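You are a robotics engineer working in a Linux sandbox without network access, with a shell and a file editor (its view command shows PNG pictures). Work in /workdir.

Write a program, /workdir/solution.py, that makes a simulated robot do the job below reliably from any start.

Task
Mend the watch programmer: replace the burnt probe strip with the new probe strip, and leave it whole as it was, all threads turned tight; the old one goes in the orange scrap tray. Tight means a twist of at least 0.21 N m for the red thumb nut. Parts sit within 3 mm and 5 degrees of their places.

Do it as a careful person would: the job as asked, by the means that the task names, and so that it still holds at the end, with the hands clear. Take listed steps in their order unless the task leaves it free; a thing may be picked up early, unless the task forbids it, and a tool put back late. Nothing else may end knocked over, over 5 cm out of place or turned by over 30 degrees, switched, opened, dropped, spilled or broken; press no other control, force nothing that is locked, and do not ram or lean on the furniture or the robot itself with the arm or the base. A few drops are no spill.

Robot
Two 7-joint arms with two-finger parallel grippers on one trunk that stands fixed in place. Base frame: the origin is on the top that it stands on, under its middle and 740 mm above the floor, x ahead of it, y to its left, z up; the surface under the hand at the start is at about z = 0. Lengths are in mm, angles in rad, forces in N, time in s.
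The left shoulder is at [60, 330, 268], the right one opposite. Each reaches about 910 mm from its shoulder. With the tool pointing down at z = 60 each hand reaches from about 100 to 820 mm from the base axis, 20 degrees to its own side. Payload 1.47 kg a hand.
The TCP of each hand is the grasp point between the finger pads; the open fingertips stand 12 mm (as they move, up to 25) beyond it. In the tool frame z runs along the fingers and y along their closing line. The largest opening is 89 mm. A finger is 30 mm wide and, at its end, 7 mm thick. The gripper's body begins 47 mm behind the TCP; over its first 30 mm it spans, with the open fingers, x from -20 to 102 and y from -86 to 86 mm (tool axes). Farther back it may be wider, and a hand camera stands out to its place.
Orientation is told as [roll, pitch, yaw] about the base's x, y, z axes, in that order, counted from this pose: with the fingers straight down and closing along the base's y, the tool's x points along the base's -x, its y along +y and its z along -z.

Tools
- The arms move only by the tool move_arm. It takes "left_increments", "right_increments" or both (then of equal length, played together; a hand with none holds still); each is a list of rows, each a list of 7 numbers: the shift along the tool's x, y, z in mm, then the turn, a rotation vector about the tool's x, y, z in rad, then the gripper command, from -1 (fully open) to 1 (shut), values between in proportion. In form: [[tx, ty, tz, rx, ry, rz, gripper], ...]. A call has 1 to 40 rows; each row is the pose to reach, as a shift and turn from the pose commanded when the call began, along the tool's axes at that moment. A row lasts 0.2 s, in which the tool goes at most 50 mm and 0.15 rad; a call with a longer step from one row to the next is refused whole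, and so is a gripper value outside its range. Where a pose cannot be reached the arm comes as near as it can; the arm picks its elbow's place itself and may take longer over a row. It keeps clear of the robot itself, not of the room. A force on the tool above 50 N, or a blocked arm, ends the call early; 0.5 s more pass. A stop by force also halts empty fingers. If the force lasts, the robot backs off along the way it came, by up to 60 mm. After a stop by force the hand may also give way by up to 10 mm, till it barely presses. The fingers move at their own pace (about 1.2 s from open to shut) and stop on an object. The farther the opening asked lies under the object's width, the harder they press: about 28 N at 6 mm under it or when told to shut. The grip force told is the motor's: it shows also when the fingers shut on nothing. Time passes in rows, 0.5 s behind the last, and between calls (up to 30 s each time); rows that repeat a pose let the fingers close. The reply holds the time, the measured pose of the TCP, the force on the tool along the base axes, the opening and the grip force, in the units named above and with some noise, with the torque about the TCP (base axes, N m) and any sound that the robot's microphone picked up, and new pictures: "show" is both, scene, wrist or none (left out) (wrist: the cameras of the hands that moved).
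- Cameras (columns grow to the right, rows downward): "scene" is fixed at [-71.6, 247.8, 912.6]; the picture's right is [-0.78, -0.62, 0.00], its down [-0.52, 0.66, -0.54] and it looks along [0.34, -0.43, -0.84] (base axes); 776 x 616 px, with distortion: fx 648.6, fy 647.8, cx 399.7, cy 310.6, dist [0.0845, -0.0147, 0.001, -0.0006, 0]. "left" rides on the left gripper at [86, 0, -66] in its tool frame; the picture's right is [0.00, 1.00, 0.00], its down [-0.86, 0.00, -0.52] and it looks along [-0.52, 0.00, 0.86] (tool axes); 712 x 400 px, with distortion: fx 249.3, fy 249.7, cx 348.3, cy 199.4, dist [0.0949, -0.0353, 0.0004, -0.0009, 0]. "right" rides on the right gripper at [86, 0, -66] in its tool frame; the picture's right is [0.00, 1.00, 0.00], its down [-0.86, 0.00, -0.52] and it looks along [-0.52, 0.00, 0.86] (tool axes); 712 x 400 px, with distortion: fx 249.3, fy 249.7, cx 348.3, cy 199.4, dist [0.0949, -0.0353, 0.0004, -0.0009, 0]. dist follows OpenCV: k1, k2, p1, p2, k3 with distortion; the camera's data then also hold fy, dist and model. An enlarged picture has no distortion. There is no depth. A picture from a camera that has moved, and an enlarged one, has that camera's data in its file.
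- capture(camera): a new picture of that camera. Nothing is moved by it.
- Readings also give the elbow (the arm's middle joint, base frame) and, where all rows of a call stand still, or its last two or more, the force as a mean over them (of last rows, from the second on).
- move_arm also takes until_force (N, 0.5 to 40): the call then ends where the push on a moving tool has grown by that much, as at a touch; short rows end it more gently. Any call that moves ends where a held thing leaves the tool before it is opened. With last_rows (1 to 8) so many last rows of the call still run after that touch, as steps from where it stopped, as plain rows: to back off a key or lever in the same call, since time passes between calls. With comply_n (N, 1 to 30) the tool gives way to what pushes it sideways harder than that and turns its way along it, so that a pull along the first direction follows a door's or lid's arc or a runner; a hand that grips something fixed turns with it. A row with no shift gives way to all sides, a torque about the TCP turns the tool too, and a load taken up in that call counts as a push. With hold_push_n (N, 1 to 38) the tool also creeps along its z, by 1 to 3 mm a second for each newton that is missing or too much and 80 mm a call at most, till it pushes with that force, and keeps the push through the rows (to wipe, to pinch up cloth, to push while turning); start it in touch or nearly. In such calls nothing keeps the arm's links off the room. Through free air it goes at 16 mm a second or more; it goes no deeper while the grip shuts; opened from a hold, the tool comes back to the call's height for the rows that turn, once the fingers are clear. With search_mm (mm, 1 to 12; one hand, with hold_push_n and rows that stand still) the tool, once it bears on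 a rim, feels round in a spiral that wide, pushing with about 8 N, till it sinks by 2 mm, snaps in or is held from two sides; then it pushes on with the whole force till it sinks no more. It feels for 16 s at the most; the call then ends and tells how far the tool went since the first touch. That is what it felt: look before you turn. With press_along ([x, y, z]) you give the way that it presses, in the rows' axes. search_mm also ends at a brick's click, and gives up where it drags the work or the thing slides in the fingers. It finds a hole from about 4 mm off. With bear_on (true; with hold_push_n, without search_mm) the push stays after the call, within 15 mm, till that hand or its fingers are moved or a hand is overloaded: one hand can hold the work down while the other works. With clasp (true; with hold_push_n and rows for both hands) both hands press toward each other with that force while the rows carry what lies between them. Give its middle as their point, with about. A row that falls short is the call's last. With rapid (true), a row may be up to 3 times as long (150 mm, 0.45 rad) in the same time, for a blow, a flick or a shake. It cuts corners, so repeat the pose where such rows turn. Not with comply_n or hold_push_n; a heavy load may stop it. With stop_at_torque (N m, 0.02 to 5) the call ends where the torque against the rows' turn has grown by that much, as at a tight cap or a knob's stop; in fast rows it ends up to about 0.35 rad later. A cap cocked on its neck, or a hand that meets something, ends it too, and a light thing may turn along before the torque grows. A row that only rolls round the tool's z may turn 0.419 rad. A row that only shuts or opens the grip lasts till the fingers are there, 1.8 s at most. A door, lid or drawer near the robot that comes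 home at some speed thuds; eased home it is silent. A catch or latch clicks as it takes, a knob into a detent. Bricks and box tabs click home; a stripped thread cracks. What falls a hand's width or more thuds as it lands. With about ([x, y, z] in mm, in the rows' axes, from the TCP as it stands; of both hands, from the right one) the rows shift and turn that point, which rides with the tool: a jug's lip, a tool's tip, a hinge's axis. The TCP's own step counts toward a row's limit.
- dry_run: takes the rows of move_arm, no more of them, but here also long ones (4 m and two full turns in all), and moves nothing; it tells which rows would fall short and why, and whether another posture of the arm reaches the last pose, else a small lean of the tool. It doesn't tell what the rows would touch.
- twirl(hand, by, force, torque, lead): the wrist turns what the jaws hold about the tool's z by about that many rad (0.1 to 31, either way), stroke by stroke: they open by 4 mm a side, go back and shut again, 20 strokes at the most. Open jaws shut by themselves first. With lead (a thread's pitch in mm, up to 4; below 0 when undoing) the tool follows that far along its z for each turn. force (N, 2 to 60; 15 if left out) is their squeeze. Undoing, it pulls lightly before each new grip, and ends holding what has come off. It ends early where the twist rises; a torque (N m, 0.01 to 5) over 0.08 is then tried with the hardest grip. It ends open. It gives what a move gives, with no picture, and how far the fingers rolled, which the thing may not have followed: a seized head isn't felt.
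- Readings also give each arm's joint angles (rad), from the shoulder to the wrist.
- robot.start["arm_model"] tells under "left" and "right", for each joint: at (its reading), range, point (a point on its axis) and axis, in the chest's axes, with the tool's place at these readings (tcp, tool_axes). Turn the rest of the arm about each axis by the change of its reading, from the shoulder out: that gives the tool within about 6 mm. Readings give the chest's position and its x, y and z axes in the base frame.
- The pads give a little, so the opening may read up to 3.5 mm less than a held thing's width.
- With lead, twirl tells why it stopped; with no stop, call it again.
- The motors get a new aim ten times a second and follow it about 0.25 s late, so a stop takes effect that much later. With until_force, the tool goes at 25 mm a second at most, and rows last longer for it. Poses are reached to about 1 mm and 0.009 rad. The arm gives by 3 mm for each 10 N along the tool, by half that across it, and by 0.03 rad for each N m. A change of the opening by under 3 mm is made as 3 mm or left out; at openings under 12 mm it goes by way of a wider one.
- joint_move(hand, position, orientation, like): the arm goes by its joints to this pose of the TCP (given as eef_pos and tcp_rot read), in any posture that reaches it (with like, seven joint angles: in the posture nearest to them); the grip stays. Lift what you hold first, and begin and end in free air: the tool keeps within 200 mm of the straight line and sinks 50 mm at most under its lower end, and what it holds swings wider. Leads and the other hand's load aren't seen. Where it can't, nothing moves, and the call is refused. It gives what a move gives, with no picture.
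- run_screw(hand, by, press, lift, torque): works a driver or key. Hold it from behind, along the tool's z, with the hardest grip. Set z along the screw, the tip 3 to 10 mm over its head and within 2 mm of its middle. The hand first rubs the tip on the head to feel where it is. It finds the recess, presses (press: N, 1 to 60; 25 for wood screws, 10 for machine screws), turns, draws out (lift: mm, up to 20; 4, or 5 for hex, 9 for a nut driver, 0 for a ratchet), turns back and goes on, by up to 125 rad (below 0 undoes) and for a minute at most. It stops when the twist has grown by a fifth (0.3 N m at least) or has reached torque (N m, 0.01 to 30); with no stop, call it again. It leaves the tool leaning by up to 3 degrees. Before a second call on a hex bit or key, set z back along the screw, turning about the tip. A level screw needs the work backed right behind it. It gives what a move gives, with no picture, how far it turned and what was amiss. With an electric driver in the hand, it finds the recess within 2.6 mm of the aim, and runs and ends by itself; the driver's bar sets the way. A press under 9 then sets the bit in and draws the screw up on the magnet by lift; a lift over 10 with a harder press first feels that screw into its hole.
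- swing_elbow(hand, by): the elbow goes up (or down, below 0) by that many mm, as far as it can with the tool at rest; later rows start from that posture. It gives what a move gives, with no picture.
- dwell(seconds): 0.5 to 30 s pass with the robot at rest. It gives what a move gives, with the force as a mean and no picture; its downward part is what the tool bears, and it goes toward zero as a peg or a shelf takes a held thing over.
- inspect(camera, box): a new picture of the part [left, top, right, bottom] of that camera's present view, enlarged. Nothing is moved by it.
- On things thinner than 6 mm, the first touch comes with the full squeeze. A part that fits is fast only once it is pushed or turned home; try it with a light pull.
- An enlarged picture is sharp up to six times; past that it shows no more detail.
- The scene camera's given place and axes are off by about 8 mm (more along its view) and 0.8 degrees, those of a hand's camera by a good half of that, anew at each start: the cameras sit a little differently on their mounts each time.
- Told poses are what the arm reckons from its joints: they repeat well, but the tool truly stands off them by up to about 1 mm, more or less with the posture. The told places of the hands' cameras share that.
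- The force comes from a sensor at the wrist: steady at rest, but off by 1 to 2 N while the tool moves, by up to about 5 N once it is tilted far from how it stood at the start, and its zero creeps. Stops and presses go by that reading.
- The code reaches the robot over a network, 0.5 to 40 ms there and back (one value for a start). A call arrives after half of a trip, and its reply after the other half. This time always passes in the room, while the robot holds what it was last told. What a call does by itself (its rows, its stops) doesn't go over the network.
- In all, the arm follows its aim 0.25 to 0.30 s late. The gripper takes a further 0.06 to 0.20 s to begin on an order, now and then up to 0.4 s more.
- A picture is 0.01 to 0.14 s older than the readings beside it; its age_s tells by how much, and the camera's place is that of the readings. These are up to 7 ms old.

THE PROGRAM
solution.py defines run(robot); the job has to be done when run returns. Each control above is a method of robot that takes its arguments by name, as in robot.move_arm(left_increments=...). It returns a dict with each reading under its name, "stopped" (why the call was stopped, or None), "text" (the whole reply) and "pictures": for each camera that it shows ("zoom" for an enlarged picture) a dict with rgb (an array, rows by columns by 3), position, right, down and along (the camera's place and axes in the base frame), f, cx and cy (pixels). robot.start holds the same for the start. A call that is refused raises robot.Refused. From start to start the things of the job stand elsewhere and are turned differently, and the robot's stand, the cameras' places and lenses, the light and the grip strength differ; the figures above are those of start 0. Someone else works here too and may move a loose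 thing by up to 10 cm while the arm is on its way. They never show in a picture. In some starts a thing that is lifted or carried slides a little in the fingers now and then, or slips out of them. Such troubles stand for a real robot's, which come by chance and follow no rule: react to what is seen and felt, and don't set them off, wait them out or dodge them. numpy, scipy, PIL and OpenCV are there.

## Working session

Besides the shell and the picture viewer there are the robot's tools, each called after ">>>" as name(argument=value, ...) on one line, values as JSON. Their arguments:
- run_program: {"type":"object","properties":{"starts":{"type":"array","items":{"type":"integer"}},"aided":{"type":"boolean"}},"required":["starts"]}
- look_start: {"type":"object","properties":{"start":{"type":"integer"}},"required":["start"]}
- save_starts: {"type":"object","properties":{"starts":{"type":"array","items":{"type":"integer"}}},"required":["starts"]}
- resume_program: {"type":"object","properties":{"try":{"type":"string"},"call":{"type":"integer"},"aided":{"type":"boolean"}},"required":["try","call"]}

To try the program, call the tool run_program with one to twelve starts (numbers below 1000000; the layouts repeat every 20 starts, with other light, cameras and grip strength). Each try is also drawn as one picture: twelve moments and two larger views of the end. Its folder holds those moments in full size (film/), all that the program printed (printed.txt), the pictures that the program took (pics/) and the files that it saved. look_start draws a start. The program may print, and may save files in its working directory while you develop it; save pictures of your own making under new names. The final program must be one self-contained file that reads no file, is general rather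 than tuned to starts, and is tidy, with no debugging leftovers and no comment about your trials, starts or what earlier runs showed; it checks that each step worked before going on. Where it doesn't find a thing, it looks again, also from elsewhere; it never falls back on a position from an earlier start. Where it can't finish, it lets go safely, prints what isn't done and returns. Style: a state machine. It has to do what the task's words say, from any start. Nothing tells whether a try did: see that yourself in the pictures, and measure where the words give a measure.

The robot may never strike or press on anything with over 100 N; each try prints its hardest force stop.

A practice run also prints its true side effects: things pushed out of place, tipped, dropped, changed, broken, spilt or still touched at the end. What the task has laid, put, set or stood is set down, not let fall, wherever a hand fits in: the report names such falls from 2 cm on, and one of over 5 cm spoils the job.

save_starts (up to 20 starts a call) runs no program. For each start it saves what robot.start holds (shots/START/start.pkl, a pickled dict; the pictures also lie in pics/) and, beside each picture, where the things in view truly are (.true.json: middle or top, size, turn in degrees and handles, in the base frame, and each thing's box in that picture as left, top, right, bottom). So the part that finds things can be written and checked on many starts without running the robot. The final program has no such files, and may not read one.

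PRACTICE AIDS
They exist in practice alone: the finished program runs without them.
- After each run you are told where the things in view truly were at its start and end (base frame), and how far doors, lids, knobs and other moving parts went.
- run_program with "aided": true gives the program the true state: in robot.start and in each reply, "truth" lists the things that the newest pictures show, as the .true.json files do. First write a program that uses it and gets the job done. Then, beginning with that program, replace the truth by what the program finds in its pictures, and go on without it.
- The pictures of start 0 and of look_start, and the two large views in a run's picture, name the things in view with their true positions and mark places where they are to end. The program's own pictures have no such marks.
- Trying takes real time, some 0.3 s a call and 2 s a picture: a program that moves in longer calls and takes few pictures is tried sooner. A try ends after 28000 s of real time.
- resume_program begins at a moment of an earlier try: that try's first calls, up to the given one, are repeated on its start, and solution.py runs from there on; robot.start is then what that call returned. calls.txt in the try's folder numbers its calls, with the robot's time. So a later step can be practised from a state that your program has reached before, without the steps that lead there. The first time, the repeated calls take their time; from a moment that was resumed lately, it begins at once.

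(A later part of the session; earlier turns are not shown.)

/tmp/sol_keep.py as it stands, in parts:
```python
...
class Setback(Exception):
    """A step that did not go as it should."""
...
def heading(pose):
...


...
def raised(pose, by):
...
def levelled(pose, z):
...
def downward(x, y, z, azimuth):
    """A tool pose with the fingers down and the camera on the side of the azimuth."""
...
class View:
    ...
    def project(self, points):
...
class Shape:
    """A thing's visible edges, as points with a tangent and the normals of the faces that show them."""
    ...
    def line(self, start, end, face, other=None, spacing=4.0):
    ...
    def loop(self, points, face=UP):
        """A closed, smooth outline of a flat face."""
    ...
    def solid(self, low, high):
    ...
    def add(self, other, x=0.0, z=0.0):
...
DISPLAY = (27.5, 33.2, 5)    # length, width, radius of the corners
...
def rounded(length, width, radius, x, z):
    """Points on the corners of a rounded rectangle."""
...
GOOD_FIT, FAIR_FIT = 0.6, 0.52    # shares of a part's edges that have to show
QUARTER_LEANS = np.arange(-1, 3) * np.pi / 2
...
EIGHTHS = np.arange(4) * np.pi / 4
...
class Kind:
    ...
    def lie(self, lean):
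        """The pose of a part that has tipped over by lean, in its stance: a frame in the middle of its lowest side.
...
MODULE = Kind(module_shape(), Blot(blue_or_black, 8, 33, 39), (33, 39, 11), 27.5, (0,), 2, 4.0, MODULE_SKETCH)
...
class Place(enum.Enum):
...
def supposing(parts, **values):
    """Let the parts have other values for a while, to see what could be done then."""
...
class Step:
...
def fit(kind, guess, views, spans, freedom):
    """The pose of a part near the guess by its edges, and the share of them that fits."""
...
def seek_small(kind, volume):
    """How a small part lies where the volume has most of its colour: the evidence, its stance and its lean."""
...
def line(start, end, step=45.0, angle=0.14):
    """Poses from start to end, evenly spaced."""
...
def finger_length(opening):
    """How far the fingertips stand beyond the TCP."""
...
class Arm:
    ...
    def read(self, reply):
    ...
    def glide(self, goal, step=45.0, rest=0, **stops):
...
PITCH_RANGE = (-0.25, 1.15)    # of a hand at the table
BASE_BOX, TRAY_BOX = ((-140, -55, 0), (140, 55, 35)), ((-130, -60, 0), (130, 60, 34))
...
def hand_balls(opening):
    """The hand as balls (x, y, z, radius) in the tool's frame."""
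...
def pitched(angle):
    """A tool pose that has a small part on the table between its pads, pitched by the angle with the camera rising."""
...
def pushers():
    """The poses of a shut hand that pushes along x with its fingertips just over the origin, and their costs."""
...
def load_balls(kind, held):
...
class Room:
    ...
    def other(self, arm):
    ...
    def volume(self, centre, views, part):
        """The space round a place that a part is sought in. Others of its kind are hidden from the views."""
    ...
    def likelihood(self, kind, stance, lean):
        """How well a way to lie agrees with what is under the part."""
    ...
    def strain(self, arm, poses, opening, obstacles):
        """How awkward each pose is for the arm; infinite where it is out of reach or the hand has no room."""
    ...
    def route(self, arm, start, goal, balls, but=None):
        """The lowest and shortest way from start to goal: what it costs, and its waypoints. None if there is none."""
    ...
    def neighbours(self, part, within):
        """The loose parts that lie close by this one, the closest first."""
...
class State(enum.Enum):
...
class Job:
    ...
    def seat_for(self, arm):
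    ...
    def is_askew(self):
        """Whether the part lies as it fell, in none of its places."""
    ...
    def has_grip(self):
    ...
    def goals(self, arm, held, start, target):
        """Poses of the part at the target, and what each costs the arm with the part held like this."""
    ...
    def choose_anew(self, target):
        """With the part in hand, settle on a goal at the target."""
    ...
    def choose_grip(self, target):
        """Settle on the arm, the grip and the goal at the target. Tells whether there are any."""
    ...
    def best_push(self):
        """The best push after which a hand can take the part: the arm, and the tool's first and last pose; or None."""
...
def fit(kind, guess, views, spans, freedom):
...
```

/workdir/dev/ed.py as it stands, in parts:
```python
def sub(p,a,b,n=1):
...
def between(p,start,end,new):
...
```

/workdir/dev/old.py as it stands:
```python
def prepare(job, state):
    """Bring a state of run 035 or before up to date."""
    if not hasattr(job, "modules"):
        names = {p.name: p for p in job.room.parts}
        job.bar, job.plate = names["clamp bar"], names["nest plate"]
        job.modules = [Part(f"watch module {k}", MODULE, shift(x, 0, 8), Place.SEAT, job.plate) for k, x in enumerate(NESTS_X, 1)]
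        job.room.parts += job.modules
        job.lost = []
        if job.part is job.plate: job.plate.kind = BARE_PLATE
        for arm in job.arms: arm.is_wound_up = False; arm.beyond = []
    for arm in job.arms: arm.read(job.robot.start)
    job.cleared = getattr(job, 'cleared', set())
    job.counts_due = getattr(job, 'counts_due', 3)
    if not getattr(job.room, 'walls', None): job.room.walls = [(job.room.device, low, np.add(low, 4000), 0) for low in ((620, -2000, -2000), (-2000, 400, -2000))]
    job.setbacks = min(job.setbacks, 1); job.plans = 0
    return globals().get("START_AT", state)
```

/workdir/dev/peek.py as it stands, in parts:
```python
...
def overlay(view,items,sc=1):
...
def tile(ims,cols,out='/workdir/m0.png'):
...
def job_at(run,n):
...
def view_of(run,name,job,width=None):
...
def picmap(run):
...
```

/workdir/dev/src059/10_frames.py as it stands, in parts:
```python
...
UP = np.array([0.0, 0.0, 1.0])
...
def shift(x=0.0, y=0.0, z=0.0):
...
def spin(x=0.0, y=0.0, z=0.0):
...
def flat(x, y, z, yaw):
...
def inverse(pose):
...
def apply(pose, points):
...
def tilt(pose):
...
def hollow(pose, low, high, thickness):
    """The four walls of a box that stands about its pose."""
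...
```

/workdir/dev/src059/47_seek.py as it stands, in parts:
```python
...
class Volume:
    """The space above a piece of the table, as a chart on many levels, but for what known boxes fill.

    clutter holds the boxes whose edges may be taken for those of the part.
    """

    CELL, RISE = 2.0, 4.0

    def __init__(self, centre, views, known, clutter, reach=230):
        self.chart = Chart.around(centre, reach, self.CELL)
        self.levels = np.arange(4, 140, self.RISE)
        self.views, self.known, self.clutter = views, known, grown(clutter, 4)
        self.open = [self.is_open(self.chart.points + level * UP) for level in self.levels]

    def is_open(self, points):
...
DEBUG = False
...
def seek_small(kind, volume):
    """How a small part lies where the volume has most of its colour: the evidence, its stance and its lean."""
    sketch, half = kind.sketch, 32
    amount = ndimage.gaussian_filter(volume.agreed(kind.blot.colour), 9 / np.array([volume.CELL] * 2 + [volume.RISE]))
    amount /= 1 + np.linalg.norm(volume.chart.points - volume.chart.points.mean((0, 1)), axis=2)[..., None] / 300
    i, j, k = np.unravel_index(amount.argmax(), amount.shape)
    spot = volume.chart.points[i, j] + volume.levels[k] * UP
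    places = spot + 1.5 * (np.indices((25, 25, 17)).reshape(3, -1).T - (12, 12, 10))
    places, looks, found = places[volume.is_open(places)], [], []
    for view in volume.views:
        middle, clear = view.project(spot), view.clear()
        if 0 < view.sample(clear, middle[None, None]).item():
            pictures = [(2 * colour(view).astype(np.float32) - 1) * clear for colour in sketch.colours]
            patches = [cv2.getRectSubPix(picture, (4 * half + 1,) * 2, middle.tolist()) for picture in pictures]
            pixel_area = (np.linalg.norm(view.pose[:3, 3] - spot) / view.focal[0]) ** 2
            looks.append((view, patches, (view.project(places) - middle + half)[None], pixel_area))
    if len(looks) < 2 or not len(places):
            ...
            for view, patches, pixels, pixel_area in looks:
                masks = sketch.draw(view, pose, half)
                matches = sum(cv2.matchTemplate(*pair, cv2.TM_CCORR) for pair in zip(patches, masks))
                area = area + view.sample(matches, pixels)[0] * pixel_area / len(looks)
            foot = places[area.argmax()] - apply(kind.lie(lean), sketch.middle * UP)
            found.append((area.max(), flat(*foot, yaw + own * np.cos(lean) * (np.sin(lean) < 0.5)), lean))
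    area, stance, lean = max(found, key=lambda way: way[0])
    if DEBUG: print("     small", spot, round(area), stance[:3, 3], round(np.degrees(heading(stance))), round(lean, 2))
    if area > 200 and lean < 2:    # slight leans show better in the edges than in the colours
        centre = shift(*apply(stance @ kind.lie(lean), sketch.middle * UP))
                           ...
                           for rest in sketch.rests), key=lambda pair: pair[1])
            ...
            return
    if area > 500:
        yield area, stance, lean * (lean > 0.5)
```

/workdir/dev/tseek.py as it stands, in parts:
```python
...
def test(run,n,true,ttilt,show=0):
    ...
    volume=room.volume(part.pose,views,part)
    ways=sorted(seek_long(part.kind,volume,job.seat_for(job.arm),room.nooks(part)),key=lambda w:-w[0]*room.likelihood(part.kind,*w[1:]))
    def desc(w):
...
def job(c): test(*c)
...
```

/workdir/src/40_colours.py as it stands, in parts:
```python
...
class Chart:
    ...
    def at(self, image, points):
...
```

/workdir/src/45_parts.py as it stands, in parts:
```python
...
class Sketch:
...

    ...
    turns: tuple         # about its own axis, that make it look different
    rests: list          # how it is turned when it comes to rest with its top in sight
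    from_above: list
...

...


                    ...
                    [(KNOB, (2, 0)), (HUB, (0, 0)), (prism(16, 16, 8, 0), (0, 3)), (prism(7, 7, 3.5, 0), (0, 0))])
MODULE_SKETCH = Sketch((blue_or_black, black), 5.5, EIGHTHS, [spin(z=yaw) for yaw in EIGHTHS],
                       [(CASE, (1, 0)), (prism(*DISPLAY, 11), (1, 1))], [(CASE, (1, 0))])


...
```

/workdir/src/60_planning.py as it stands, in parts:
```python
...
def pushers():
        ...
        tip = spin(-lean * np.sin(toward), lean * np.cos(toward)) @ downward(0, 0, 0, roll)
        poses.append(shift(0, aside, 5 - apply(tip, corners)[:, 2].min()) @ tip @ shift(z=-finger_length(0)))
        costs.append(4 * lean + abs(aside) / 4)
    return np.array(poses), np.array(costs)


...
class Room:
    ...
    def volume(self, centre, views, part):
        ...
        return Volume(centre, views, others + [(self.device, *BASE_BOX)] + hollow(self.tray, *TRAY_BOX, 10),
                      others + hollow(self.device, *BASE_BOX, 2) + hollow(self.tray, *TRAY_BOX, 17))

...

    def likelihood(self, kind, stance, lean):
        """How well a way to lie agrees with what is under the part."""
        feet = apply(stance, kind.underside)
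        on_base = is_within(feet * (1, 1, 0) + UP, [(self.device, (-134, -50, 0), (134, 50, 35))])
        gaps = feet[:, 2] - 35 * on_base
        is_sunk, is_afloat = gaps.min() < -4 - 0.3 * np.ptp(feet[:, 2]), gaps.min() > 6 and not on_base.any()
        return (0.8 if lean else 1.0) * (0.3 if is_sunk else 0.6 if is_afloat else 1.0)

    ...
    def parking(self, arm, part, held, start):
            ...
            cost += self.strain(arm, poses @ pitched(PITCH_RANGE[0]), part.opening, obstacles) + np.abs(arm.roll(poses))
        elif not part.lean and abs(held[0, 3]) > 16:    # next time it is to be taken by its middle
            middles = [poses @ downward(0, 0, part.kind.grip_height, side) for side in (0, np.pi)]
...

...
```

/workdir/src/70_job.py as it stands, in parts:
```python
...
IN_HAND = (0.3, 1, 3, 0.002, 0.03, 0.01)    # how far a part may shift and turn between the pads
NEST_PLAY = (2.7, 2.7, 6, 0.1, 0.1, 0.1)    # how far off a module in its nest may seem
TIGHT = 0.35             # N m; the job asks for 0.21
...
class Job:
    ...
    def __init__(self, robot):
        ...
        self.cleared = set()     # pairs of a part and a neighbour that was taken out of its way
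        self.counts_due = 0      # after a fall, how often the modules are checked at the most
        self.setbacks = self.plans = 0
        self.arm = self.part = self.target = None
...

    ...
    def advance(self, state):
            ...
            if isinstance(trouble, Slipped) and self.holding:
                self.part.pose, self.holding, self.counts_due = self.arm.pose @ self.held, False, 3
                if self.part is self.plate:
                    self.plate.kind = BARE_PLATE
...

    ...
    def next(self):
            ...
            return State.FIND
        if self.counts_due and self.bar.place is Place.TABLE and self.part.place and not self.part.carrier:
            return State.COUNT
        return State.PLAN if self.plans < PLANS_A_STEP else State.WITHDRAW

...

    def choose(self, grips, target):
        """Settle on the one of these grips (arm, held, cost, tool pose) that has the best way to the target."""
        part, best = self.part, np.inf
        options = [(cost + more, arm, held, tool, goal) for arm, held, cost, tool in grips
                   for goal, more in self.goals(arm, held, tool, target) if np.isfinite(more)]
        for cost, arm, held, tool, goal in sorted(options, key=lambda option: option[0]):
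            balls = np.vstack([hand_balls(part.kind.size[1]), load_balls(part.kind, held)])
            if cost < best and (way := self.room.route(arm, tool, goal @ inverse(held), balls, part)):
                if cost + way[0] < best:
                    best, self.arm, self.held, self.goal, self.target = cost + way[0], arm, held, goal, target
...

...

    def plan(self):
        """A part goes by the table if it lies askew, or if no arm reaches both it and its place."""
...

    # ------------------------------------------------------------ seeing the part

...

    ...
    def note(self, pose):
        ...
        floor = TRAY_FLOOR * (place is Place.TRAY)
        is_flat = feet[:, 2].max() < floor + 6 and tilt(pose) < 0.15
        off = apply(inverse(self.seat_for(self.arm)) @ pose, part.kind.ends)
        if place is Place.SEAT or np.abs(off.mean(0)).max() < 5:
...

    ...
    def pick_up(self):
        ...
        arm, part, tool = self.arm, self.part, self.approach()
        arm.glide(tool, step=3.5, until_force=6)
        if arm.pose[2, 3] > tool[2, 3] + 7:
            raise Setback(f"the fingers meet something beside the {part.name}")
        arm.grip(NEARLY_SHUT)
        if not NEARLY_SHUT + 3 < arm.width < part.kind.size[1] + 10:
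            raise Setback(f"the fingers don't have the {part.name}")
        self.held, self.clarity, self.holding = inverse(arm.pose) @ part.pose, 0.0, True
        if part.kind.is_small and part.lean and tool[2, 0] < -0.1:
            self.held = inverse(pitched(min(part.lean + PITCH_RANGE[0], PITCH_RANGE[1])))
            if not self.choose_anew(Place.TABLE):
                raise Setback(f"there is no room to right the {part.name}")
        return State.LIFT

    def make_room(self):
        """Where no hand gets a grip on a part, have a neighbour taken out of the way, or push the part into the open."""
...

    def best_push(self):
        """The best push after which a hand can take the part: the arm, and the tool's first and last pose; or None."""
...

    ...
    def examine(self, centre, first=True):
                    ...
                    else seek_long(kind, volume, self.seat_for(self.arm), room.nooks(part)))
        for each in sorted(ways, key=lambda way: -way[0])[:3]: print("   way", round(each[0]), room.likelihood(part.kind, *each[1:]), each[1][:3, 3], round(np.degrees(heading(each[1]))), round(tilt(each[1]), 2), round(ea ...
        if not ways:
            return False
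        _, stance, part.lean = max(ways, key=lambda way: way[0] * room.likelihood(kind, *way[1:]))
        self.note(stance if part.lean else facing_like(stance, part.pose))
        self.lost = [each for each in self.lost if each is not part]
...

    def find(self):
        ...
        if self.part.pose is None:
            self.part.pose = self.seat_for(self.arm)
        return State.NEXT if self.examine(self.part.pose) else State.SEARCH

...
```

```bash
cd /workdir && sed -n 1,57p src/30_shapes.py; sed -n 70,247p src/20_edges.py
```

```text
# ---------------------------------------------------------------- what the things look like

STUD_X, STUD_TOP = 115.0, 100.0
NESTS_X = (-75.0, -25.0, 25.0, 75.0)
DISPLAY = (27.5, 33.2, 5)    # length, width, radius of the corners
LEAFLET_WIDTH, LEAFLET_SLOPE, LEAFLET_LEAN = 420.0, 306.0, np.radians(60)


def rounded(length, width, radius, x, z):
    """Points on the corners of a rounded rectangle."""
    angles = np.concatenate([np.radians(np.linspace(1, 89, 5) + 90 * quarter) for quarter in range(4)])
    ring = np.column_stack([np.cos(angles), np.sin(angles)])
    ring = radius * ring + np.sign(ring) * (length / 2 - radius, width / 2 - radius)
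    return np.column_stack([ring[:, 0] + x, ring[:, 1], np.full(len(ring), z)])


def base_shape():
    shape = Shape().block(277.6, 108, 0, 35, foot_edges=False)
    for x in NESTS_X:
        shape.circle(x, -43.8, 35.6, 2.5, count=8)
    for end in (-1, 1):
        shape.circle(end * STUD_X, 0, 47, 9, count=16).circle(end * STUD_X, 0, STUD_TOP - 0.3, 2.95)
        shape.solid((end * STUD_X - 4, -4, 47), (end * STUD_X + 4, 4, STUD_TOP - 0.3))
        for side in (-1, 1):
            shape.line((end * 98.8, side * 5.6, 40), (end * 98.8, side * 18.7, 40), UP)
            shape.line((end * 85.7, side * 18.7, 40), (end * 98.8, side * 18.7, 40), UP)
    return shape


def strip_shape(probes=True):
    shape = Shape().block(188.6, 30, 0, 11.6)
    for x in NESTS_X if probes else ():
        shape.loop(rounded(13, 5, 1, x, 14.3)[[0, 4, 5, 9, 10, 14, 15, 19]])
    return shape


def module_shape(sides=True):
    """A watch module shows the outline of its display."""
    shape = Shape().loop(rounded(*DISPLAY, 0, 11)).solid((-15, -18, 0), (15, 18, 10))
    for side in (-1, 1) if sides else ():
        shape.line((-10, side * DISPLAY[1] / 2, 11), (10, side * DISPLAY[1] / 2, 11), UP, spacing=2.5)
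        shape.line((side * DISPLAY[0] / 2, -12, 11), (side * DISPLAY[0] / 2, 12, 11), UP)
    return shape


def drilled(length, width, foot, top, radius, underneath):
    """A block with holes for the studs, and round things of the radius underneath at the nests."""
    shape = Shape().block(length, width, foot, top)
    for x in (-STUD_X, STUD_X):
        shape.circle(x, 0, top, radius, count=16).circle(x, 0, foot, radius, count=16, face=-UP)
    for x in NESTS_X:
        shape.circle(x, 0, 0, underneath, count=16, face=-UP)
    return shape



    def clear(self, blinds=()):
        """A picture that is 1 where nothing blocks the sight of the table."""
        pixels = np.stack(np.meshgrid(*(np.linspace(0, side - 1, side // 4) for side in self.size)), -1)
        clear = self.sees(self.on_level(pixels, 0), blinds).reshape(pixels.shape[:2])
        return cv2.resize(clear.astype(np.float32), tuple(map(int, self.size)))

    def sample(self, image, pixels):
        return cv2.remap(image, pixels.astype(np.float32), None, cv2.INTER_LINEAR, borderMode=cv2.BORDER_REPLICATE)


class Shape:
    """A thing's visible edges, as points with a tangent and the normals of the faces that show them."""

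    def __init__(self):
        self.edges = np.zeros((0, 4, 3))
        self.solids = []

    def line(self, start, end, face, other=None, spacing=4.0):
        start, end = np.array(start, float), np.array(end, float)
        length = np.linalg.norm(end - start)
        count = int(np.clip(length / spacing, 5, 40))
        rows = [(start + (end - start) * t, (end - start) / length, face, face if other is None else other)
                for t in (np.arange(count) + 1.0) / (count + 1)]
        self.edges = np.concatenate([self.edges, np.array(rows, float)])
        return self

    def loop(self, points, face=UP):
        """A closed, smooth outline of a flat face."""
        tangents = np.roll(points, -1, 0) - np.roll(points, 1, 0)
        tangents /= np.linalg.norm(tangents, axis=1)[:, None]
        faces = np.broadcast_to(face, points.shape)
        self.edges = np.concatenate([self.edges, np.stack([points, tangents, faces, faces], 1)])
        return self

    def circle(self, x, y, z, radius, count=12, face=UP):
        angles = np.arange(count) * 2 * np.pi / count
        return self.loop(np.column_stack([x + radius * np.cos(angles), y + radius * np.sin(angles),
                                          np.full(count, z)]), face)

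    def solid(self, low, high):
        self.solids.append((np.array(low) + 0.3, np.array(high) - 0.3))
        return self

    def block(self, length, width, foot, top, foot_edges=True):
        ring = np.array([(-1, -1, 0), (1, -1, 0), (1, 1, 0), (-1, 1, 0)]) * (length / 2, width / 2, 0)
        for start, end in zip(ring, np.roll(ring, -1, 0)):
            outward = (start + end) / np.linalg.norm(start + end)
            self.line(start + top * UP, end + top * UP, UP, outward)
            if foot_edges:
                self.line(start + foot * UP, end + foot * UP, outward, spacing=12.0)
            self.line(start + foot * UP, end + foot * UP, -UP)
            self.line(start + foot * UP, start + top * UP, SQUARELY * np.sign(start) * (0, 1, 0))
        return self.solid((-length / 2, -width / 2, foot), (length / 2, width / 2, top))

    def add(self, other, x=0.0, z=0.0):
        edges = other.edges.copy()
        edges[:, 0] += (x, 0, z)
        self.edges = np.concatenate([self.edges, edges])
        self.solids += [(low + (x, 0, z), high + (x, 0, z)) for low, high in other.solids]
        return self


class Scan:
    """How sharp the picture's steps are across each visible edge point, up to reach mm from it."""

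    STEP = 0.5

    def __init__(self, view, shape, pose, reach):
        self.view = view
        points = apply(pose, shape.edges[:, 0])
        tangents, faces, others = (shape.edges[:, k] @ pose[:3, :3].T for k in (1, 2, 3))
        sight = view.pose[:3, 3] - points
        distance = np.linalg.norm(sight, axis=1)
        facing = np.maximum((sight * faces).sum(1), (sight * others).sum(1)) / distance
        keep = (facing > GRAZING) & view.sees(points, [(pose, *solid) for solid in shape.solids], margin=4)
        self.count = int(keep.sum())
        if not self.count:
            return
        self.local = shape.edges[keep, 0]
        self.lengthwise = np.abs(shape.edges[keep, 1, 0]) > 0.95
        self.origin = view.project(points[keep])
        along = view.project(points[keep] + 0.2 * tangents[keep]) - self.origin
        along /= np.linalg.norm(along, axis=1)[:, None] + 1e-9
        self.across = along[:, ::-1] * (1, -1)
        self.scale = view.focal[0] / apply(inverse(view.pose), points[keep])[:, 2]
        self.half = int(min(reach * self.scale.max() + 3, 90) / self.STEP)
        self.offsets = np.arange(-self.half, self.half + 1) * self.STEP
        pixels = self.origin[:, None] + self.across[:, None] * self.offsets[:, None]
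        colours = sum(view.sample(view.smooth, pixels + side * along[:, None]) for side in (-1.5, 0, 1.5)) / 3
        self.steps = np.linalg.norm(np.gradient(colours, self.STEP, axis=1), axis=2)
        self.dazzled = colours[:, np.abs(self.offsets) <= 2].min((1, 2)) > 245

    def offset(self, pose, error):
        """How far across its edge each point lies, in pixels, with this pose and camera error."""
        local = apply(inverse(self.view.told @ nudge(error)) @ pose, self.local)
        return ((self.view.pixels(local) - self.origin) * self.across).sum(1)

    def slopes(self, pose, of_camera=False):
        error = self.view.camera.error
        tiny = np.diag([1e-2] * 3 + [1e-4] * 3)
        moved = [self.offset(pose, error + d) if of_camera else self.offset(pose @ nudge(d), error) for d in tiny]
        return (np.column_stack(moved) - self.offset(pose, error)[:, None]) / tiny.diagonal()

    def peaks(self):
        inner = self.steps[:, 1:-1]
        tops = (inner >= self.steps[:, :-2]) & (inner > self.steps[:, 2:]) & (inner > 2.5)
        return np.pad(np.where(tops, inner / (inner + 8), 0), ((0, 0), (1, 1)))

    def match(self, tolerance):
        """The likeliest step near each point: its offset in pixels and a weight."""
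        width = np.maximum(tolerance * self.scale, 0.8)[:, None]
        merit = self.peaks() * np.exp(-0.5 * (self.offsets / width) ** 2)
        rows, best = np.arange(self.count), np.clip(merit.argmax(1), 1, 2 * self.half - 1)
        before, top, after = (self.steps[rows, best + k] for k in (-1, 0, 1))
        finer = np.clip(0.5 * (before - after) / np.minimum(before - 2 * top + after, -1e-6), -1, 1)
        return self.offsets[best] + finer * self.STEP, merit[rows, best]

    def fits(self, miss, merit):
        return (merit > 0.05) & (np.abs(miss) < np.maximum(0.6 * self.scale, 0.8))


def vote(shape, pose, views, spans, pitch=1.5):
    """The pose, on a grid of spans about the given one, that lays most edges on steps of the pictures."""
    length, width = np.abs(shape.edges[:, 0, :2]).max(0)
    levers = np.array([1, 1, 1, width, length, max(length, width)])
    units = pitch / levers
    axes = [np.arange(-round(span / unit), round(span / unit) + 1) * unit for span, unit in zip(spans, units)]
    grid = np.stack(np.meshgrid(*axes, indexing="ij"), -1).reshape(-1, 6).astype(np.float32)
    reach = max(spans[:3]) + max(levers[3:] * spans[3:]) + pitch
    votes = np.zeros(len(grid))
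    for view in views:
        scan = Scan(view, shape, pose, reach)
        if not scan.count:
            continue
        blur = 0.6 * pitch * np.median(scan.scale) / scan.STEP
        lobe = -0.5 * (np.arange(-int(2 * blur) - 1, int(2 * blur) + 2) / blur) ** 2
        merit = np.exp(ndimage.grey_dilation(np.log(scan.peaks() + 1e-6), structure=lobe[None]))
        for row, slope in zip(merit, scan.slopes(pose).astype(np.float32)):
            votes += row[np.clip(np.rint(grid @ slope / scan.STEP).astype(int) + scan.half, 0, 2 * scan.half)]
    return pose @ nudge(grid[np.argmax(votes - 1e-3 * np.abs(grid / units).sum(1))])


def refine(shape, pose, views, freedom, tolerances=(1.5, 1.0, 0.6, 0.4), camera=None, seeds=None):
    """Fit the pose to the edges, and with a camera its error too. Gives the pose and the share that fits.

    freedom holds the pose's expected errors in its own axes; seeds, a pose for each view to start matching from.
    The edges along the thing make up only half of the share, as they also fit where it is shifted lengthwise.
    """
    doubt = np.r_[np.maximum(freedom, 1e-7), MOUNT_DOUBT if camera else np.full(6, 1e-7)]
    change = np.r_[np.zeros(6), camera.error if camera else np.zeros(6)]
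    share = 0.0
    for tolerance in tolerances:
        scans = [Scan(view, shape, seed, 3 * tolerance) for view, seed in zip(views, seeds or [pose] * len(views))]
        found = [(scan, *scan.match(tolerance)) for scan in scans if scan.count]
        if not found:
            return pose, 0.0
        for sweep in range(4):
            normal, pull, fits = np.diag(doubt ** -2.0), -change / doubt ** 2, []
            for scan, offsets, merit in found:
                miss = offsets - scan.offset(pose, scan.view.camera.error)
                slopes = np.hstack([scan.slopes(pose),
                                    scan.slopes(pose, True) if camera else np.zeros((scan.count, 6))])
                width = np.maximum(0.5 * tolerance * scan.scale, 0.4) * (30 if seeds and sweep == 0 else 1)
                weight = merit / (1 + (miss / width) ** 2) / np.maximum(0.5 * scan.scale, 1.0) ** 2
                normal += slopes.T @ (slopes * weight[:, None])
                pull += slopes.T @ (weight * miss)
                fits.append(scan.fits(miss, merit))
            step = np.linalg.solve(normal, pull)
            change += step
            pose = pose @ nudge(step[:6])
            if camera:
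                camera.error = change[6:].copy()
        fits = np.concatenate(fits)
        lengthwise, counts = np.hstack([(scan.lengthwise, 1 - 0.7 * scan.dazzled) for scan, _, _ in found])
        share = np.mean([fits[lengthwise == k].sum() / max(counts[lengthwise == k].sum(), 8) for k in (0, 1)])
        seeds = None
    return pose, float(share)
```

```bash
cd /workdir && mkdir -p dev/src064 && cp src/* dev/src064/ && cat > /tmp/e.py <<'E'
exec(open('/workdir/dev/ed.py').read())
K='/workdir/src/47_seek.py'
# pushers
sub(G,'''        poses.append(shift(0, aside, 5 - apply(tip, corners)[:, 2].min()) @ tip @ shift(z=-finger_length(0)))
        costs.append(4 * lean + abs(aside) / 4)
''','''        ahead, _, heights = apply(tip, corners).T
        if heights[ahead > ahead.max() - 2].min() < heights.min() + 3.6:    # or else it would ride up on the part
            poses.append(shift(0, aside, 5 - heights.min()) @ tip @ shift(z=-finger_length(0)))
            costs.append(4 * lean + abs(aside) / 4)
''')
sub(J,"NEST_PLAY = (2.7, 2.7, 6,","NEST_PLAY = (3.5, 3.5, 6,")
# next grip after a quarter turn
sub(G,'''        elif not part.lean and abs(held[0, 3]) > 16:''','''        elif part.needs_turning_over and part.lean % np.pi:    # with this grip, the next hand-over would turn it back
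            cost += np.minimum(self.strain(arm, tools @ spin(z=np.pi), part.opening, obstacles),
                               self.strain(self.other(arm), tools, part.opening, obstacles))
        elif not part.lean and abs(held[0, 3]) > 16:''')
# module's back
sub(S,'''    """A watch module shows the outline of its display."""
    shape = Shape().loop(rounded(*DISPLAY, 0, 11)).solid((-15, -18, 0), (15, 18, 10))
    for side in (-1, 1) if sides else ():
        shape.line((-10, side * DISPLAY[1] / 2, 11), (10, side * DISPLAY[1] / 2, 11), UP, spacing=2.5)
        shape.line((side * DISPLAY[0] / 2, -12, 11), (side * DISPLAY[0] / 2, 12, 11), UP)
    return shape
''','''    """A watch module shows the outline of its display, or from behind that of its case."""
    shape = Shape().solid((-15, -18, 2), (15, 18, 10))
    for (length, width, radius), z, face in ((DISPLAY, 11, UP), (BACK, 1.5, -UP)):
        shape.loop(rounded(length, width, radius, 0, z), face)
        for side in (-1, 1) if sides else ():
            shape.line((-10, side * width / 2, z), (10, side * width / 2, z), face, spacing=2.5)
            shape.line((side * length / 2, -12, z), (side * length / 2, 12, z), face)
    return shape
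''')
sub(S,"DISPLAY = (27.5, 33.2, 5)    # length, width, radius of the corners","DISPLAY, BACK = (27.5, 33.2, 5), (32.5, 38.5, 8)    # of a module: length, width, radius of the corners")
sub(P,"    rests: list          # how it is turned when it comes to rest with its top in sight","    rests: list          # how it is turned when it comes to rest with its edges in sight")
sub(P,'''EIGHTHS, [spin(z=yaw) for yaw in EIGHTHS],
''','''EIGHTHS,
                       [spin(z=yaw) @ spin(y=lean) for yaw in EIGHTHS for lean in (0, np.pi)],
''')
sub(K,'''    places = spot + 1.5 * (np.indices((25, 25, 17)).reshape(3, -1).T - (12, 12, 10))''','''    places = spot + 1.5 * (np.indices((33, 33, 17)).reshape(3, -1).T - (16, 16, 10))''')
between(K,"    if area > 200 and lean < 2:","    if area > 500:",'''    rests = [rest for rest in sketch.rests if (tilt(rest) < 2) == (lean < 2)]
    if area > 200 and rests:    # slight leans show better in the edges than in the colours
        centre = shift(*apply(stance @ kind.lie(lean), sketch.middle * UP))
        spans, freedom = (4.5, 4.5, 6, 0.1, 0.1, 0.4 * (kind is MODULE)), (3, 3, 3, 0.1, 0.1, 0.1)
        pose, share = max((fit(kind, centre @ rest @ shift(z=-sketch.middle), volume.views, spans, freedom)
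                           for rest in rests), key=lambda pair: pair[1])
        if DEBUG: print("     share", round(share, 2), round(tilt(pose), 2))
        if share > (GOOD_FIT if 1.1 < lean < 2 else 0.45):
            lean = tilt(pose)
            if np.sin(lean) < 0.39:
                lean = np.pi * (lean > 2)
                yield area, pose @ inverse(kind.lie(lean)), lean
            else:
                toward = flat(*apply(pose, sketch.middle * UP), np.arctan2(pose[1, 2], pose[0, 2]))
                yield area, toward @ shift(*-apply(kind.lie(lean), sketch.middle * UP)), lean
            return
''')
# off the table
sub(K,'''    clutter holds the boxes whose edges may be taken for those of the part.
''','''    clutter holds the boxes whose edges may be taken for those of the part.
''')
sub(K,"def __init__(self, centre, views, known, clutter, reach=230):","def __init__(self, centre, views, known, clutter, is_over_table, reach=230):")
sub(K,"        self.open = [self.is_open(self.chart.points + level * UP) for level in self.levels]","        self.open = [self.is_open(self.chart.points + level * UP) & is_over_table(self.chart.points)\n                     for level in self.levels]")
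sub(G,'''                      others + hollow(self.device, *BASE_BOX, 2) + hollow(self.tray, *TRAY_BOX, 17))''','''                      others + hollow(self.device, *BASE_BOX, 2) + hollow(self.tray, *TRAY_BOX, 17),
                      lambda points: self.chart.at(self.inland, points) > 0)''')
E
cat dev/ed.py | head -20; python3 /tmp/e.py; sed -n '/^def seek_small/,$p' src/47_seek.py | tail -28; grep -n "def tilt" -A4 src/10_frames.py
```

```text
def sub(p,a,b,n=1):
    s=open(p).read(); assert s.count(a)>=1,(p,a); s=s.replace(a,b) if n==0 else s.replace(a,b,n); open(p,'w').write(s)
def between(p,start,end,new):
    s=open(p).read(); i=s.index(start); j=s.index(end,i+1); open(p,'w').write(s[:i]+new+s[j:])
J='/workdir/src/70_job.py'; A='/workdir/src/50_arm.py'; W='/workdir/src/55_wrench.py'; G='/workdir/src/60_planning.py'; P='/workdir/src/45_parts.py'; S='/workdir/src/30_shapes.py'; C='/workdir/src/40_colours.py'; E='/workdir/src/20_edges.py'; F='/workdir/src/10_frames.py'; H='/workdir/src/00_header.py'; D='/workdir/dev/debug.py'
        for yaw in np.linspace(0, 2 * np.pi, int(32 * np.sin(lean)) + 1, endpoint=False):
            pose, area = flat(*spot, yaw) @ spin(y=lean) @ spin(z=own) @ shift(z=-sketch.middle), 0
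            for view, patches, pixels, pixel_area in looks:
                masks = sketch.draw(view, pose, half)
                matches = sum(cv2.matchTemplate(*pair, cv2.TM_CCORR) for pair in zip(patches, masks))
                area = area + view.sample(matches, pixels)[0] * pixel_area / len(looks)
            foot = places[area.argmax()] - apply(kind.lie(lean), sketch.middle * UP)
            found.append((area.max(), flat(*foot, yaw + own * np.cos(lean) * (np.sin(lean) < 0.5)), lean))
    area, stance, lean = max(found, key=lambda way: way[0])
    if DEBUG: print("     small", spot, round(area), stance[:3, 3], round(np.degrees(heading(stance))), round(lean, 2))
    rests = [rest for rest in sketch.rests if (tilt(rest) < 2) == (lean < 2)]
    if area > 200 and rests:    # slight leans show better in the edges than in the colours
        centre = shift(*apply(stance @ kind.lie(lean), sketch.middle * UP))
        spans, freedom = (4.5, 4.5, 6, 0.1, 0.1, 0.4 * (kind is MODULE)), (3, 3, 3, 0.1, 0.1, 0.1)
        pose, share = max((fit(kind, centre @ rest @ shift(z=-sketch.middle), volume.views, spans, freedom)
                           for rest in rests), key=lambda pair: pair[1])
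        if DEBUG: print("     share", round(share, 2), round(tilt(pose), 2))
        if share > (GOOD_FIT if 1.1 < lean < 2 else 0.45):
            lean = tilt(pose)
            if np.sin(lean) < 0.39:
                lean = np.pi * (lean > 2)
                yield area, pose @ inverse(kind.lie(lean)), lean
            else:
                toward = flat(*apply(pose, sketch.middle * UP), np.arctan2(pose[1, 2], pose[0, 2]))
                yield area, toward @ shift(*-apply(kind.lie(lean), sketch.middle * UP)), lean
            return
    if area > 500:
        yield area, stance, lean * (lean > 0.5)
75:def tilt(pose):
76-    return float(np.arccos(np.clip(pose[2, 2], -1, 1)))
77-
78-
79-def apart(a, b):
```

```bash
cd /workdir && sed -i 's/shape = Shape().solid((-15, -18, 2), (15, 18, 10))/shape = Shape().solid((-15, -18, 0), (15, 18, 10))/' src/30_shapes.py && cat > dev/tmod.py <<'E'
"""seek_small for modules, all four in turn, from the last four pictures before a call."""
exec(open('/workdir/dev/tseek.py').read().split("def test(")[0])
DEBUG=True
def go(run,n,centre,count=4):
    m=picmap(run); job=job_at(run,n); names=[m[c] for c in sorted(m) if c<=n][-4:]
    for mod in job.modules: mod.pose=None; mod.lean=0
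    print('==',run,n,names); items=[]
    for mod in job.modules[:count]:
        views=[view_of(run,f,job,[a for a in job.arms if a.side in f][0].width) for f in names]
        t=time.time(); ways=list(seek_small(MODULE,job.room.volume(shift(*centre),views,mod)))
        for w in ways:
            mod.pose,mod.lean=w[1],w[2]; p=w[1]@MODULE.lie(w[2]); items.append((MODULE.shape,p))
            print('  ->',round(w[0]),apply(p,(0,0,5.5)).round(1),'hd',round(np.degrees(heading(w[1]))),'lean %.2f tilt %.2f'%(w[2],tilt(w[1])),'%.0fs'%(time.time()-t))
    ims=[]
    for f in names:
        v=view_of(run,f,job); u=v.project(np.array([*centre,5.])).astype(int)*3
        im=overlay(v,items,3); im=cv2.getRectSubPix(im,(420,420),(float(u[0]),float(u[1]))); ims.append(im)
    return ims
ims=go('064_start17',1166,(195,-30))+go('064_start4',631,(112,70))
tile(ims,4)
E
python3 dev/tmod.py; grep -o "blue watch module middle[^;]*" runs/064_start17/printed.txt | tail -4
```

```text
== 064_start17 1166 ['1229_left', '1231_left', '1233_left', '1235_left']
     small [201. -36.   4.] 1334 [202.5 -12.  -16.5] 0 3.14
     share 0.42 3.05
  -> 1334 [202.5 -12.  -11. ] hd 0 lean 3.14 tilt 0.00 10s
     small [201. -36.   4.] 1323 [202.5 -12.   -7.5] -135 3.14
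     share 0.86 3.04
  -> 1323 [202.3  -6.9   4.9] hd 79 lean 3.14 tilt 0.10 10s
     small [199. -44.   4.] 1270 [200.5 -47.   -4.5] -90 3.14
     share 0.82 3.02
  -> 1270 [200.  -48.8   4.5] hd 87 lean 3.14 tilt 0.12 10s
     small [199.  34.   4.] 1440 [197.5   38.5  -10.42] 103 2.95
     share 0.81 3.07
  -> 1440 [198.   38.7   5.2] hd 111 lean 3.14 tilt 0.07 11s
== 064_start4 631 ['682_left', '684_left', '686_left', '688_left']
     small [112.  70.   4.] 1261 [112.    70.    -1.42] -88 2.95
     share 0.69 2.97
  -> 1261 [110.9  69.4   6.6] hd 89 lean 3.14 tilt 0.17 11s
     small [116. 116.   4.] 1334 [114.5 117.5  -0. ] -90 3.14
     share 0.71 3.02
  -> 1334 [113.4 117.8   7.3] hd 91 lean 3.14 tilt 0.12 11s
     small [108.  22.   4.] 1355 [106.5   20.5   -2.92] -88 2.95
     share 0.63 2.97
  -> 1355 [106.4  20.    5.4] hd 87 lean 3.14 tilt 0.17 11s
     small [104. -28.   4.] 1259 [104.   -29.5   -1.42] -88 2.95
     share 0.68 3.03
  -> 1259 [103.  -30.4   5.9] hd 81 lean 3.14 tilt 0.11 9s
```

View /workdir/m0.png

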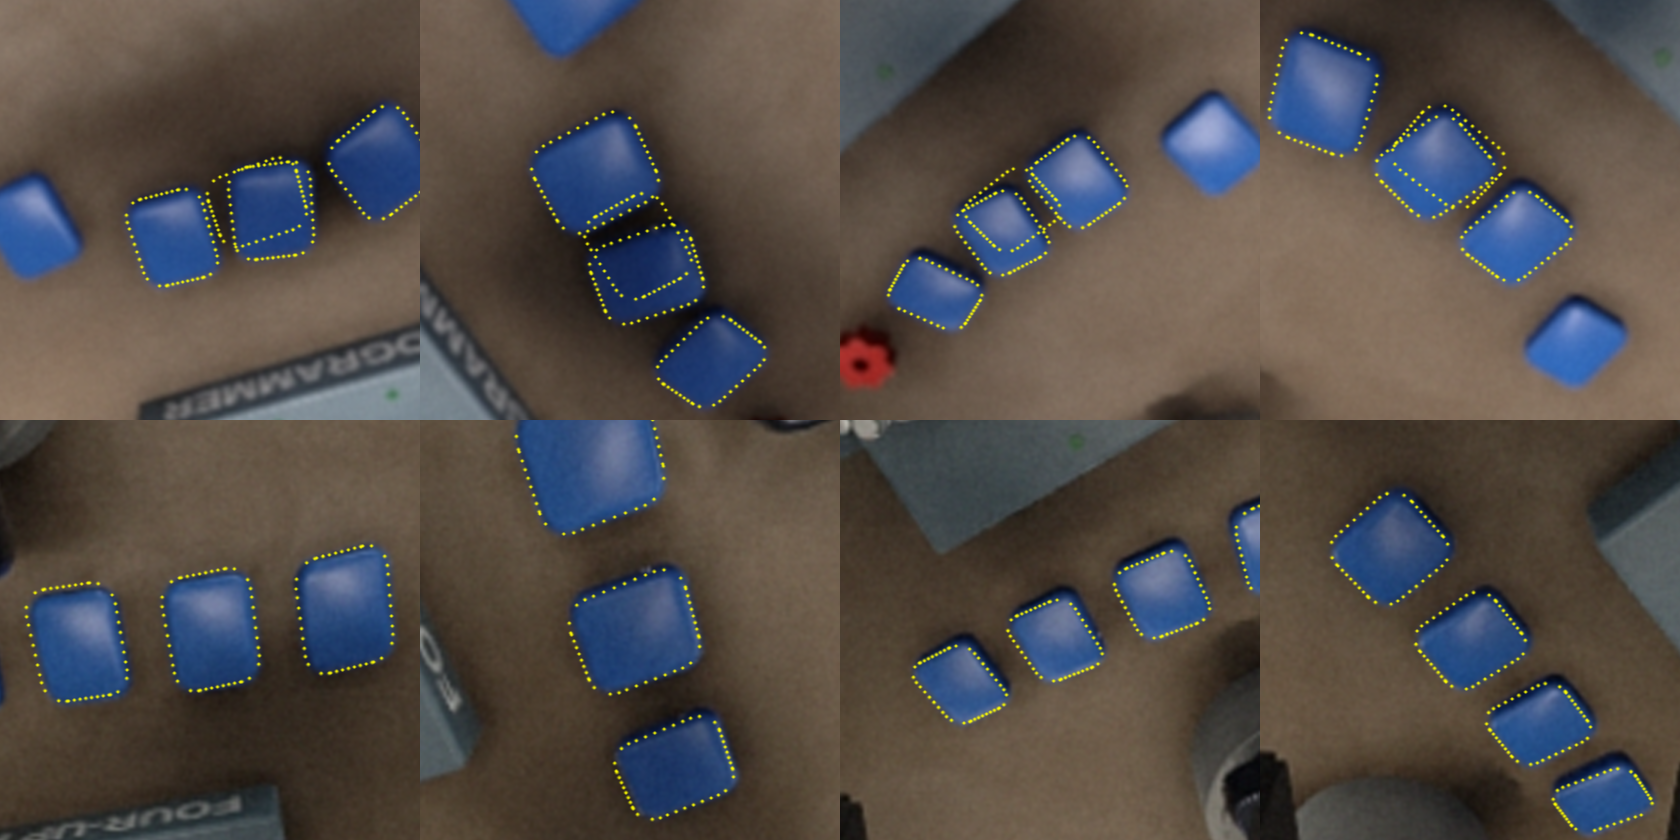

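```bash
cd /workdir && cat > /tmp/e.py <<'E'
exec(open('/workdir/dev/ed.py').read())
K='/workdir/src/47_seek.py'
sub(K,"places, looks, found = places[volume.is_open(places)], [], []","places, looks, found = places[volume.is_open(places) & (places[:, 2] > 3)], [], []")
sub(J,"tilt(pose) < 0.15\n","tilt(pose) < 0.22\n")
# where the modules are sought
sub(J,"        self.counts_due = 0      # after a fall, how often the modules are checked at the most\n","        self.fall = None         # where the last part slipped out\n        self.counts_due = 0      # after a fall, how often the modules are checked at the most\n")
sub(J,"                self.part.pose, self.holding, self.counts_due = self.arm.pose @ self.held, False, 3\n","                self.fall = self.part.pose = self.arm.pose @ self.held\n                self.holding, self.counts_due = False, 3\n")
sub(J,"            self.part.pose = self.seat_for(self.arm)\n        return State.NEXT if","            self.part.pose = levelled(self.fall, 0)\n        return State.NEXT if")
# count not while the plate is being moved for a module
sub(J,'''        if self.counts_due and self.bar.place is Place.TABLE and self.part.place and not self.part.carrier:
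            return State.COUNT''','''        is_at_modules = any(step.part.carrier for step in self.steps)
        if self.counts_due and self.bar.place is Place.TABLE and self.part.place and not is_at_modules:
            return State.COUNT''')
between(J,"    def plan(self):","    # ------------------------------------------------------------ seeing the part",'''    def is_nest_shut_in(self):
        """Whether the part is a module whose plate lies where no hand gets at its nest."""
        plate, held = self.part.carrier, inverse(downward(0, 0, MODULE.grip_height, 0))
        return plate and plate.place is Place.TABLE and all(
            np.isinf(cost) for arm in self.arms for _, cost in self.goals(arm, held, None, Place.SEAT))

    def plan(self):
        """A part goes by the table if it lies askew, or if no arm reaches both it and its place."""
        self.plans += 1
        target = Place.TABLE if self.is_askew() and self.steps[0].place is Place.SEAT else self.steps[0].place
        if target is Place.SEAT and self.is_nest_shut_in() and self.clear_away([self.plate]):
            return State.NEXT
        if self.choose_grip(target) or self.choose_grip(Place.TABLE):
            return State.SIGHT
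        if self.part.place is not Place.SEAT:
            return State.MAKE_ROOM
        raise Setback(f"no hand can take the {self.part.name} to its place")

''')
between(J,"    def make_room(self):","    def best_push(self):",'''    def clear_away(self, neighbours):
        """Put in a step that takes one of these out of the part's way. Tells whether a hand can take any."""
        part = self.part
        for self.part in [each for each in neighbours if (part, each) not in self.cleared]:
            if self.choose_grip(Place.TABLE):
                self.cleared.add((part, self.part))
                hemmed_in = self.part if self.part is part.carrier else part
                self.room.taken.append((part, (hemmed_in.pose, *hemmed_in.kind.box, 50)))
                self.part.is_in_the_way = True
                self.steps.insert(0, Step(self.part, Place.TABLE))
                return True
        self.part = part
        return False

    def make_room(self):
        """Where no hand gets a grip on a part, have a neighbour taken out of the way, or push the part into the open."""
        with supposing(self.room.neighbours(self.part, 45), pose=None):
            is_hemmed_in = self.has_grip()
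        if (is_hemmed_in or not self.best_push()) and self.clear_away(self.room.neighbours(self.part, 110)):
            return State.NEXT
        return State.PUSH

''')
# righting is part of the plan
sub(J,'''        options = [(cost + more, arm, held, tool, goal) for arm, held, cost, tool in grips
                   for goal, more in self.goals(arm, held, tool, target) if np.isfinite(more)]
        for cost, arm, held, tool, goal in sorted(options, key=lambda option: option[0]):
            balls = np.vstack([hand_balls(part.kind.size[1]), load_balls(part.kind, held)])
            if cost < best and (way := self.room.route(arm, tool, goal @ inverse(held), balls, part)):
''','''        options = [(cost + more, arm, held, tool, goal) for arm, held, cost, tool in grips
                   for goal, more in self.goals(arm, self.righted(held), tool, target) if np.isfinite(more)]
        for cost, arm, held, tool, goal in sorted(options, key=lambda option: option[0]):
            balls = np.vstack([hand_balls(part.kind.size[1]), load_balls(part.kind, self.righted(held))])
            if cost < best and (way := self.room.route(arm, tool, goal @ inverse(self.righted(held)), balls, part)):
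''')
sub(J,'''    def choose(self, grips, target):''','''    def righted(self, held):
        """The same grip for setting the part down: a hand that leant back over a small part then leans forward."""
        if self.part.kind.is_small and self.part.lean and held[0, 2] < -0.1:
            return inverse(pitched(min(self.part.lean + PITCH_RANGE[0], PITCH_RANGE[1])))
        return held

    def choose(self, grips, target):''')
sub(J,'''        self.held, self.clarity, self.holding = inverse(arm.pose) @ part.pose, 0.0, True
        if part.kind.is_small and part.lean and tool[2, 0] < -0.1:
            self.held = inverse(pitched(min(part.lean + PITCH_RANGE[0], PITCH_RANGE[1])))
            if not self.choose_anew(Place.TABLE):
                raise Setback(f"there is no room to right the {part.name}")
        return State.LIFT''','''        self.held, self.clarity, self.holding = self.righted(inverse(arm.pose) @ part.pose), 0.0, True
        return State.LIFT''')
sub(J,'''        arm.glide(tool, step=3.5, until_force=6)
        if arm.pose[2, 3] > tool[2, 3] + 7:
            raise Setback(f"the fingers meet something beside the {part.name}")
''','''        if arm.glide(tool, step=3.5, until_force=6):
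            if arm.pose[2, 3] > tool[2, 3] + 7:
                raise Setback(f"the fingers meet something beside the {part.name}")
            arm.glide(raised(arm.aim, finger_length(0) - finger_length(arm.width)))    # they grow longer as they shut
''')
# a lean that is known
sub(J,'''        _, stance, part.lean = max(ways, key=lambda way: way[0] * room.likelihood(kind, *way[1:]))
''','''        _, stance, part.lean = max(ways, key=lambda way: way[0] * room.likelihood(part, *way[1:]))
''')
sub(J,"room.likelihood(part.kind, *each[1:])","room.likelihood(part, *each[1:])")
between(G,"    def likelihood(self, kind","        on_base =",'''    def likelihood(self, part, stance, lean):
        """How well a way to lie agrees with what is under the part, and with how it was left."""
        feet = apply(stance, part.kind.underside)
''')
sub(G,"        return (0.8 if lean else 1.0) * (0.3","        is_as_left = lean == part.lean and np.linalg.norm((stance - part.pose)[:3, 3]) < 12\n        return (1.6 if is_as_left else 0.8 if lean else 1.0) * (0.3")
sub('/workdir/dev/tseek.py',"room.likelihood(part.kind,","room.likelihood(part,",0)
sub('/workdir/dev/old.py',"    job.cleared =","    job.fall = getattr(job, 'fall', job.plate.pose)\n    job.cleared =")
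E
python3 /tmp/e.py; python3 dev/lint.py; python3 - <<'E'
exec(open('/workdir/dev/peek.py').read())
print(inverse(pitched(-0.25))[0,2], inverse(pitched(1.15))[0,2], pitched(-0.25)[2,0], len(pushers()[0]), QUARTER_LEANS[1]==0, QUARTER_LEANS[3]==np.pi, QUARTER_LEANS[0]==-np.pi/2)
E
cat dev/drop.py
```

```text
-0.24740395925452294 0.9127639402605211 -0.24740395925452294 250 True True True

# ---- practice only: let go of the part somewhere on a carry, to exercise the recovery
import random
DROP_CHANCE = 0.4
DROP_ONLY = None
_follow, _travel, _examine = Arm.follow, Job.travel, Job.examine
_armed = {}
def travel(self, goal):
    if "rng" not in _armed: _armed.update(rng=random.Random(int(abs(self.room.device[0, 3] * 1e4)) + SEED), seen=set())
    key = len(self.steps)
    if self.holding and self.clarity and key not in _armed["seen"] and sys._getframe(1).f_code.co_name in ("bring",):
        _armed["seen"].add(key)
        if _armed["rng"].random() < DROP_CHANCE and (DROP_ONLY is None or self.part.kind in DROP_ONLY): _armed["job"] = self
    _travel(self, goal)
def follow(self, poses, openings=None, **stops):
    job = _armed.pop("job", None)
    if job is None: return _follow(self, poses, openings, **stops)
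    k = _armed["rng"].randrange(len(poses) - 1)
    _follow(self, poses[:k + 2], ([self.opening] * k + [self.width + 8] * 2))
    print("SUMMARY drop", job.part.name, "to", job.target.name, "row", k, "of", len(poses), "foot", (inverse(job.room.device) @ poses[k] @ job.held)[:3, 3].round())
    raise Slipped("let go")
def examine(self, centre, first=True):
    ok = _examine(self, centre, first)
    if not first: return ok
    p = self.part; c = apply(p.pose @ p.kind.lie(p.lean), (0, 0, p.kind.size[2] / 2))
    t = true_of(self, tname(p), c)
    print("SUMMARY exam", ok, p.place and p.place.name, "lean %.1f tilt %.2f" % (p.lean, tilt(p.pose)), c.round(), t and (t["centre"], t["tilt"]))
    return ok
import sys
SEED = 0
Arm.follow, Job.travel, Job.examine = follow, travel, examine
```

```bash
cd /workdir && grep -E "^   way|exam|\] FIND" runs/064_start17/log.txt | cut -c1-110 | sed -n 1,62p | grep -B3 -E "exam.*\], (0|1[6-8].)\)" | grep -v FIND
```

```text
   way 295 0.8 [219.6  -28.71   7.68] 85 0.32 3.1
   way 107 0.8 [219.88 -29.01   6.29] 85 0.27 3.1
   way 87 1.0 [220.86 -28.8   11.5 ] 85 0.32 0
SUMMARY exam True None lean 3.1 tilt 0.32 [221. -29.  13.] ([222.0, -29.0, 13.0], 161)
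--
   way 281 0.8 [481.98 439.21   0.6 ] 179 0.01 3.1
   way 240 0.8 [482.   438.97   0.51] 179 0.03 3.1
   way 229 0.8 [481.89 438.68  -0.05] 179 0.04 3.1
SUMMARY exam True None lean 3.1 tilt 0.00 [482. 439.   6.] ([482.0, 438.0, 6.0], 179)
--
   way 285 0.8 [480.16 441.01   0.5 ] 179 0.0 3.1
   way 243 0.8 [480.13 441.35   0.02] 179 0.03 3.1
   way 232 0.8 [480.18 441.16   0.36] -1 0.03 3.1
SUMMARY exam True None lean 3.1 tilt 0.00 [480. 441.   6.] ([480.0, 440.0, 6.0], 179)
--
   way 296 0.8 [482.93 439.9    0.47] 179 0.01 3.1
   way 274 0.8 [482.89 439.56   0.18] 179 0.02 3.1
   way 252 0.8 [482.82 439.53   0.17] 179 0.03 3.1
SUMMARY exam True None lean 3.1 tilt 0.00 [483. 440.   6.] ([483.0, 439.0, 6.0], 180)
--
   way 282 0.8 [481.26 442.61   0.75] 0 0.01 3.1
   way 258 0.8 [481.2  442.77   0.63] 180 0.03 3.1
   way 249 0.8 [481.34 442.71   0.69] 0 0.02 3.1
SUMMARY exam True None lean 3.1 tilt 0.00 [481. 443.   6.] ([481.0, 442.0, 6.0], 179)
--
   way 296 0.8 [481.16 440.58  -3.1 ] 179 0.0 3.1
   way 289 0.8 [481.28 440.62  -3.18] 179 0.01 3.1
   way 277 0.8 [481.16 440.5   -3.03] 179 0.02 3.1
SUMMARY exam True None lean 3.1 tilt 0.00 [481. 441.   6.] ([481.0, 440.0, 6.0], 0)
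```

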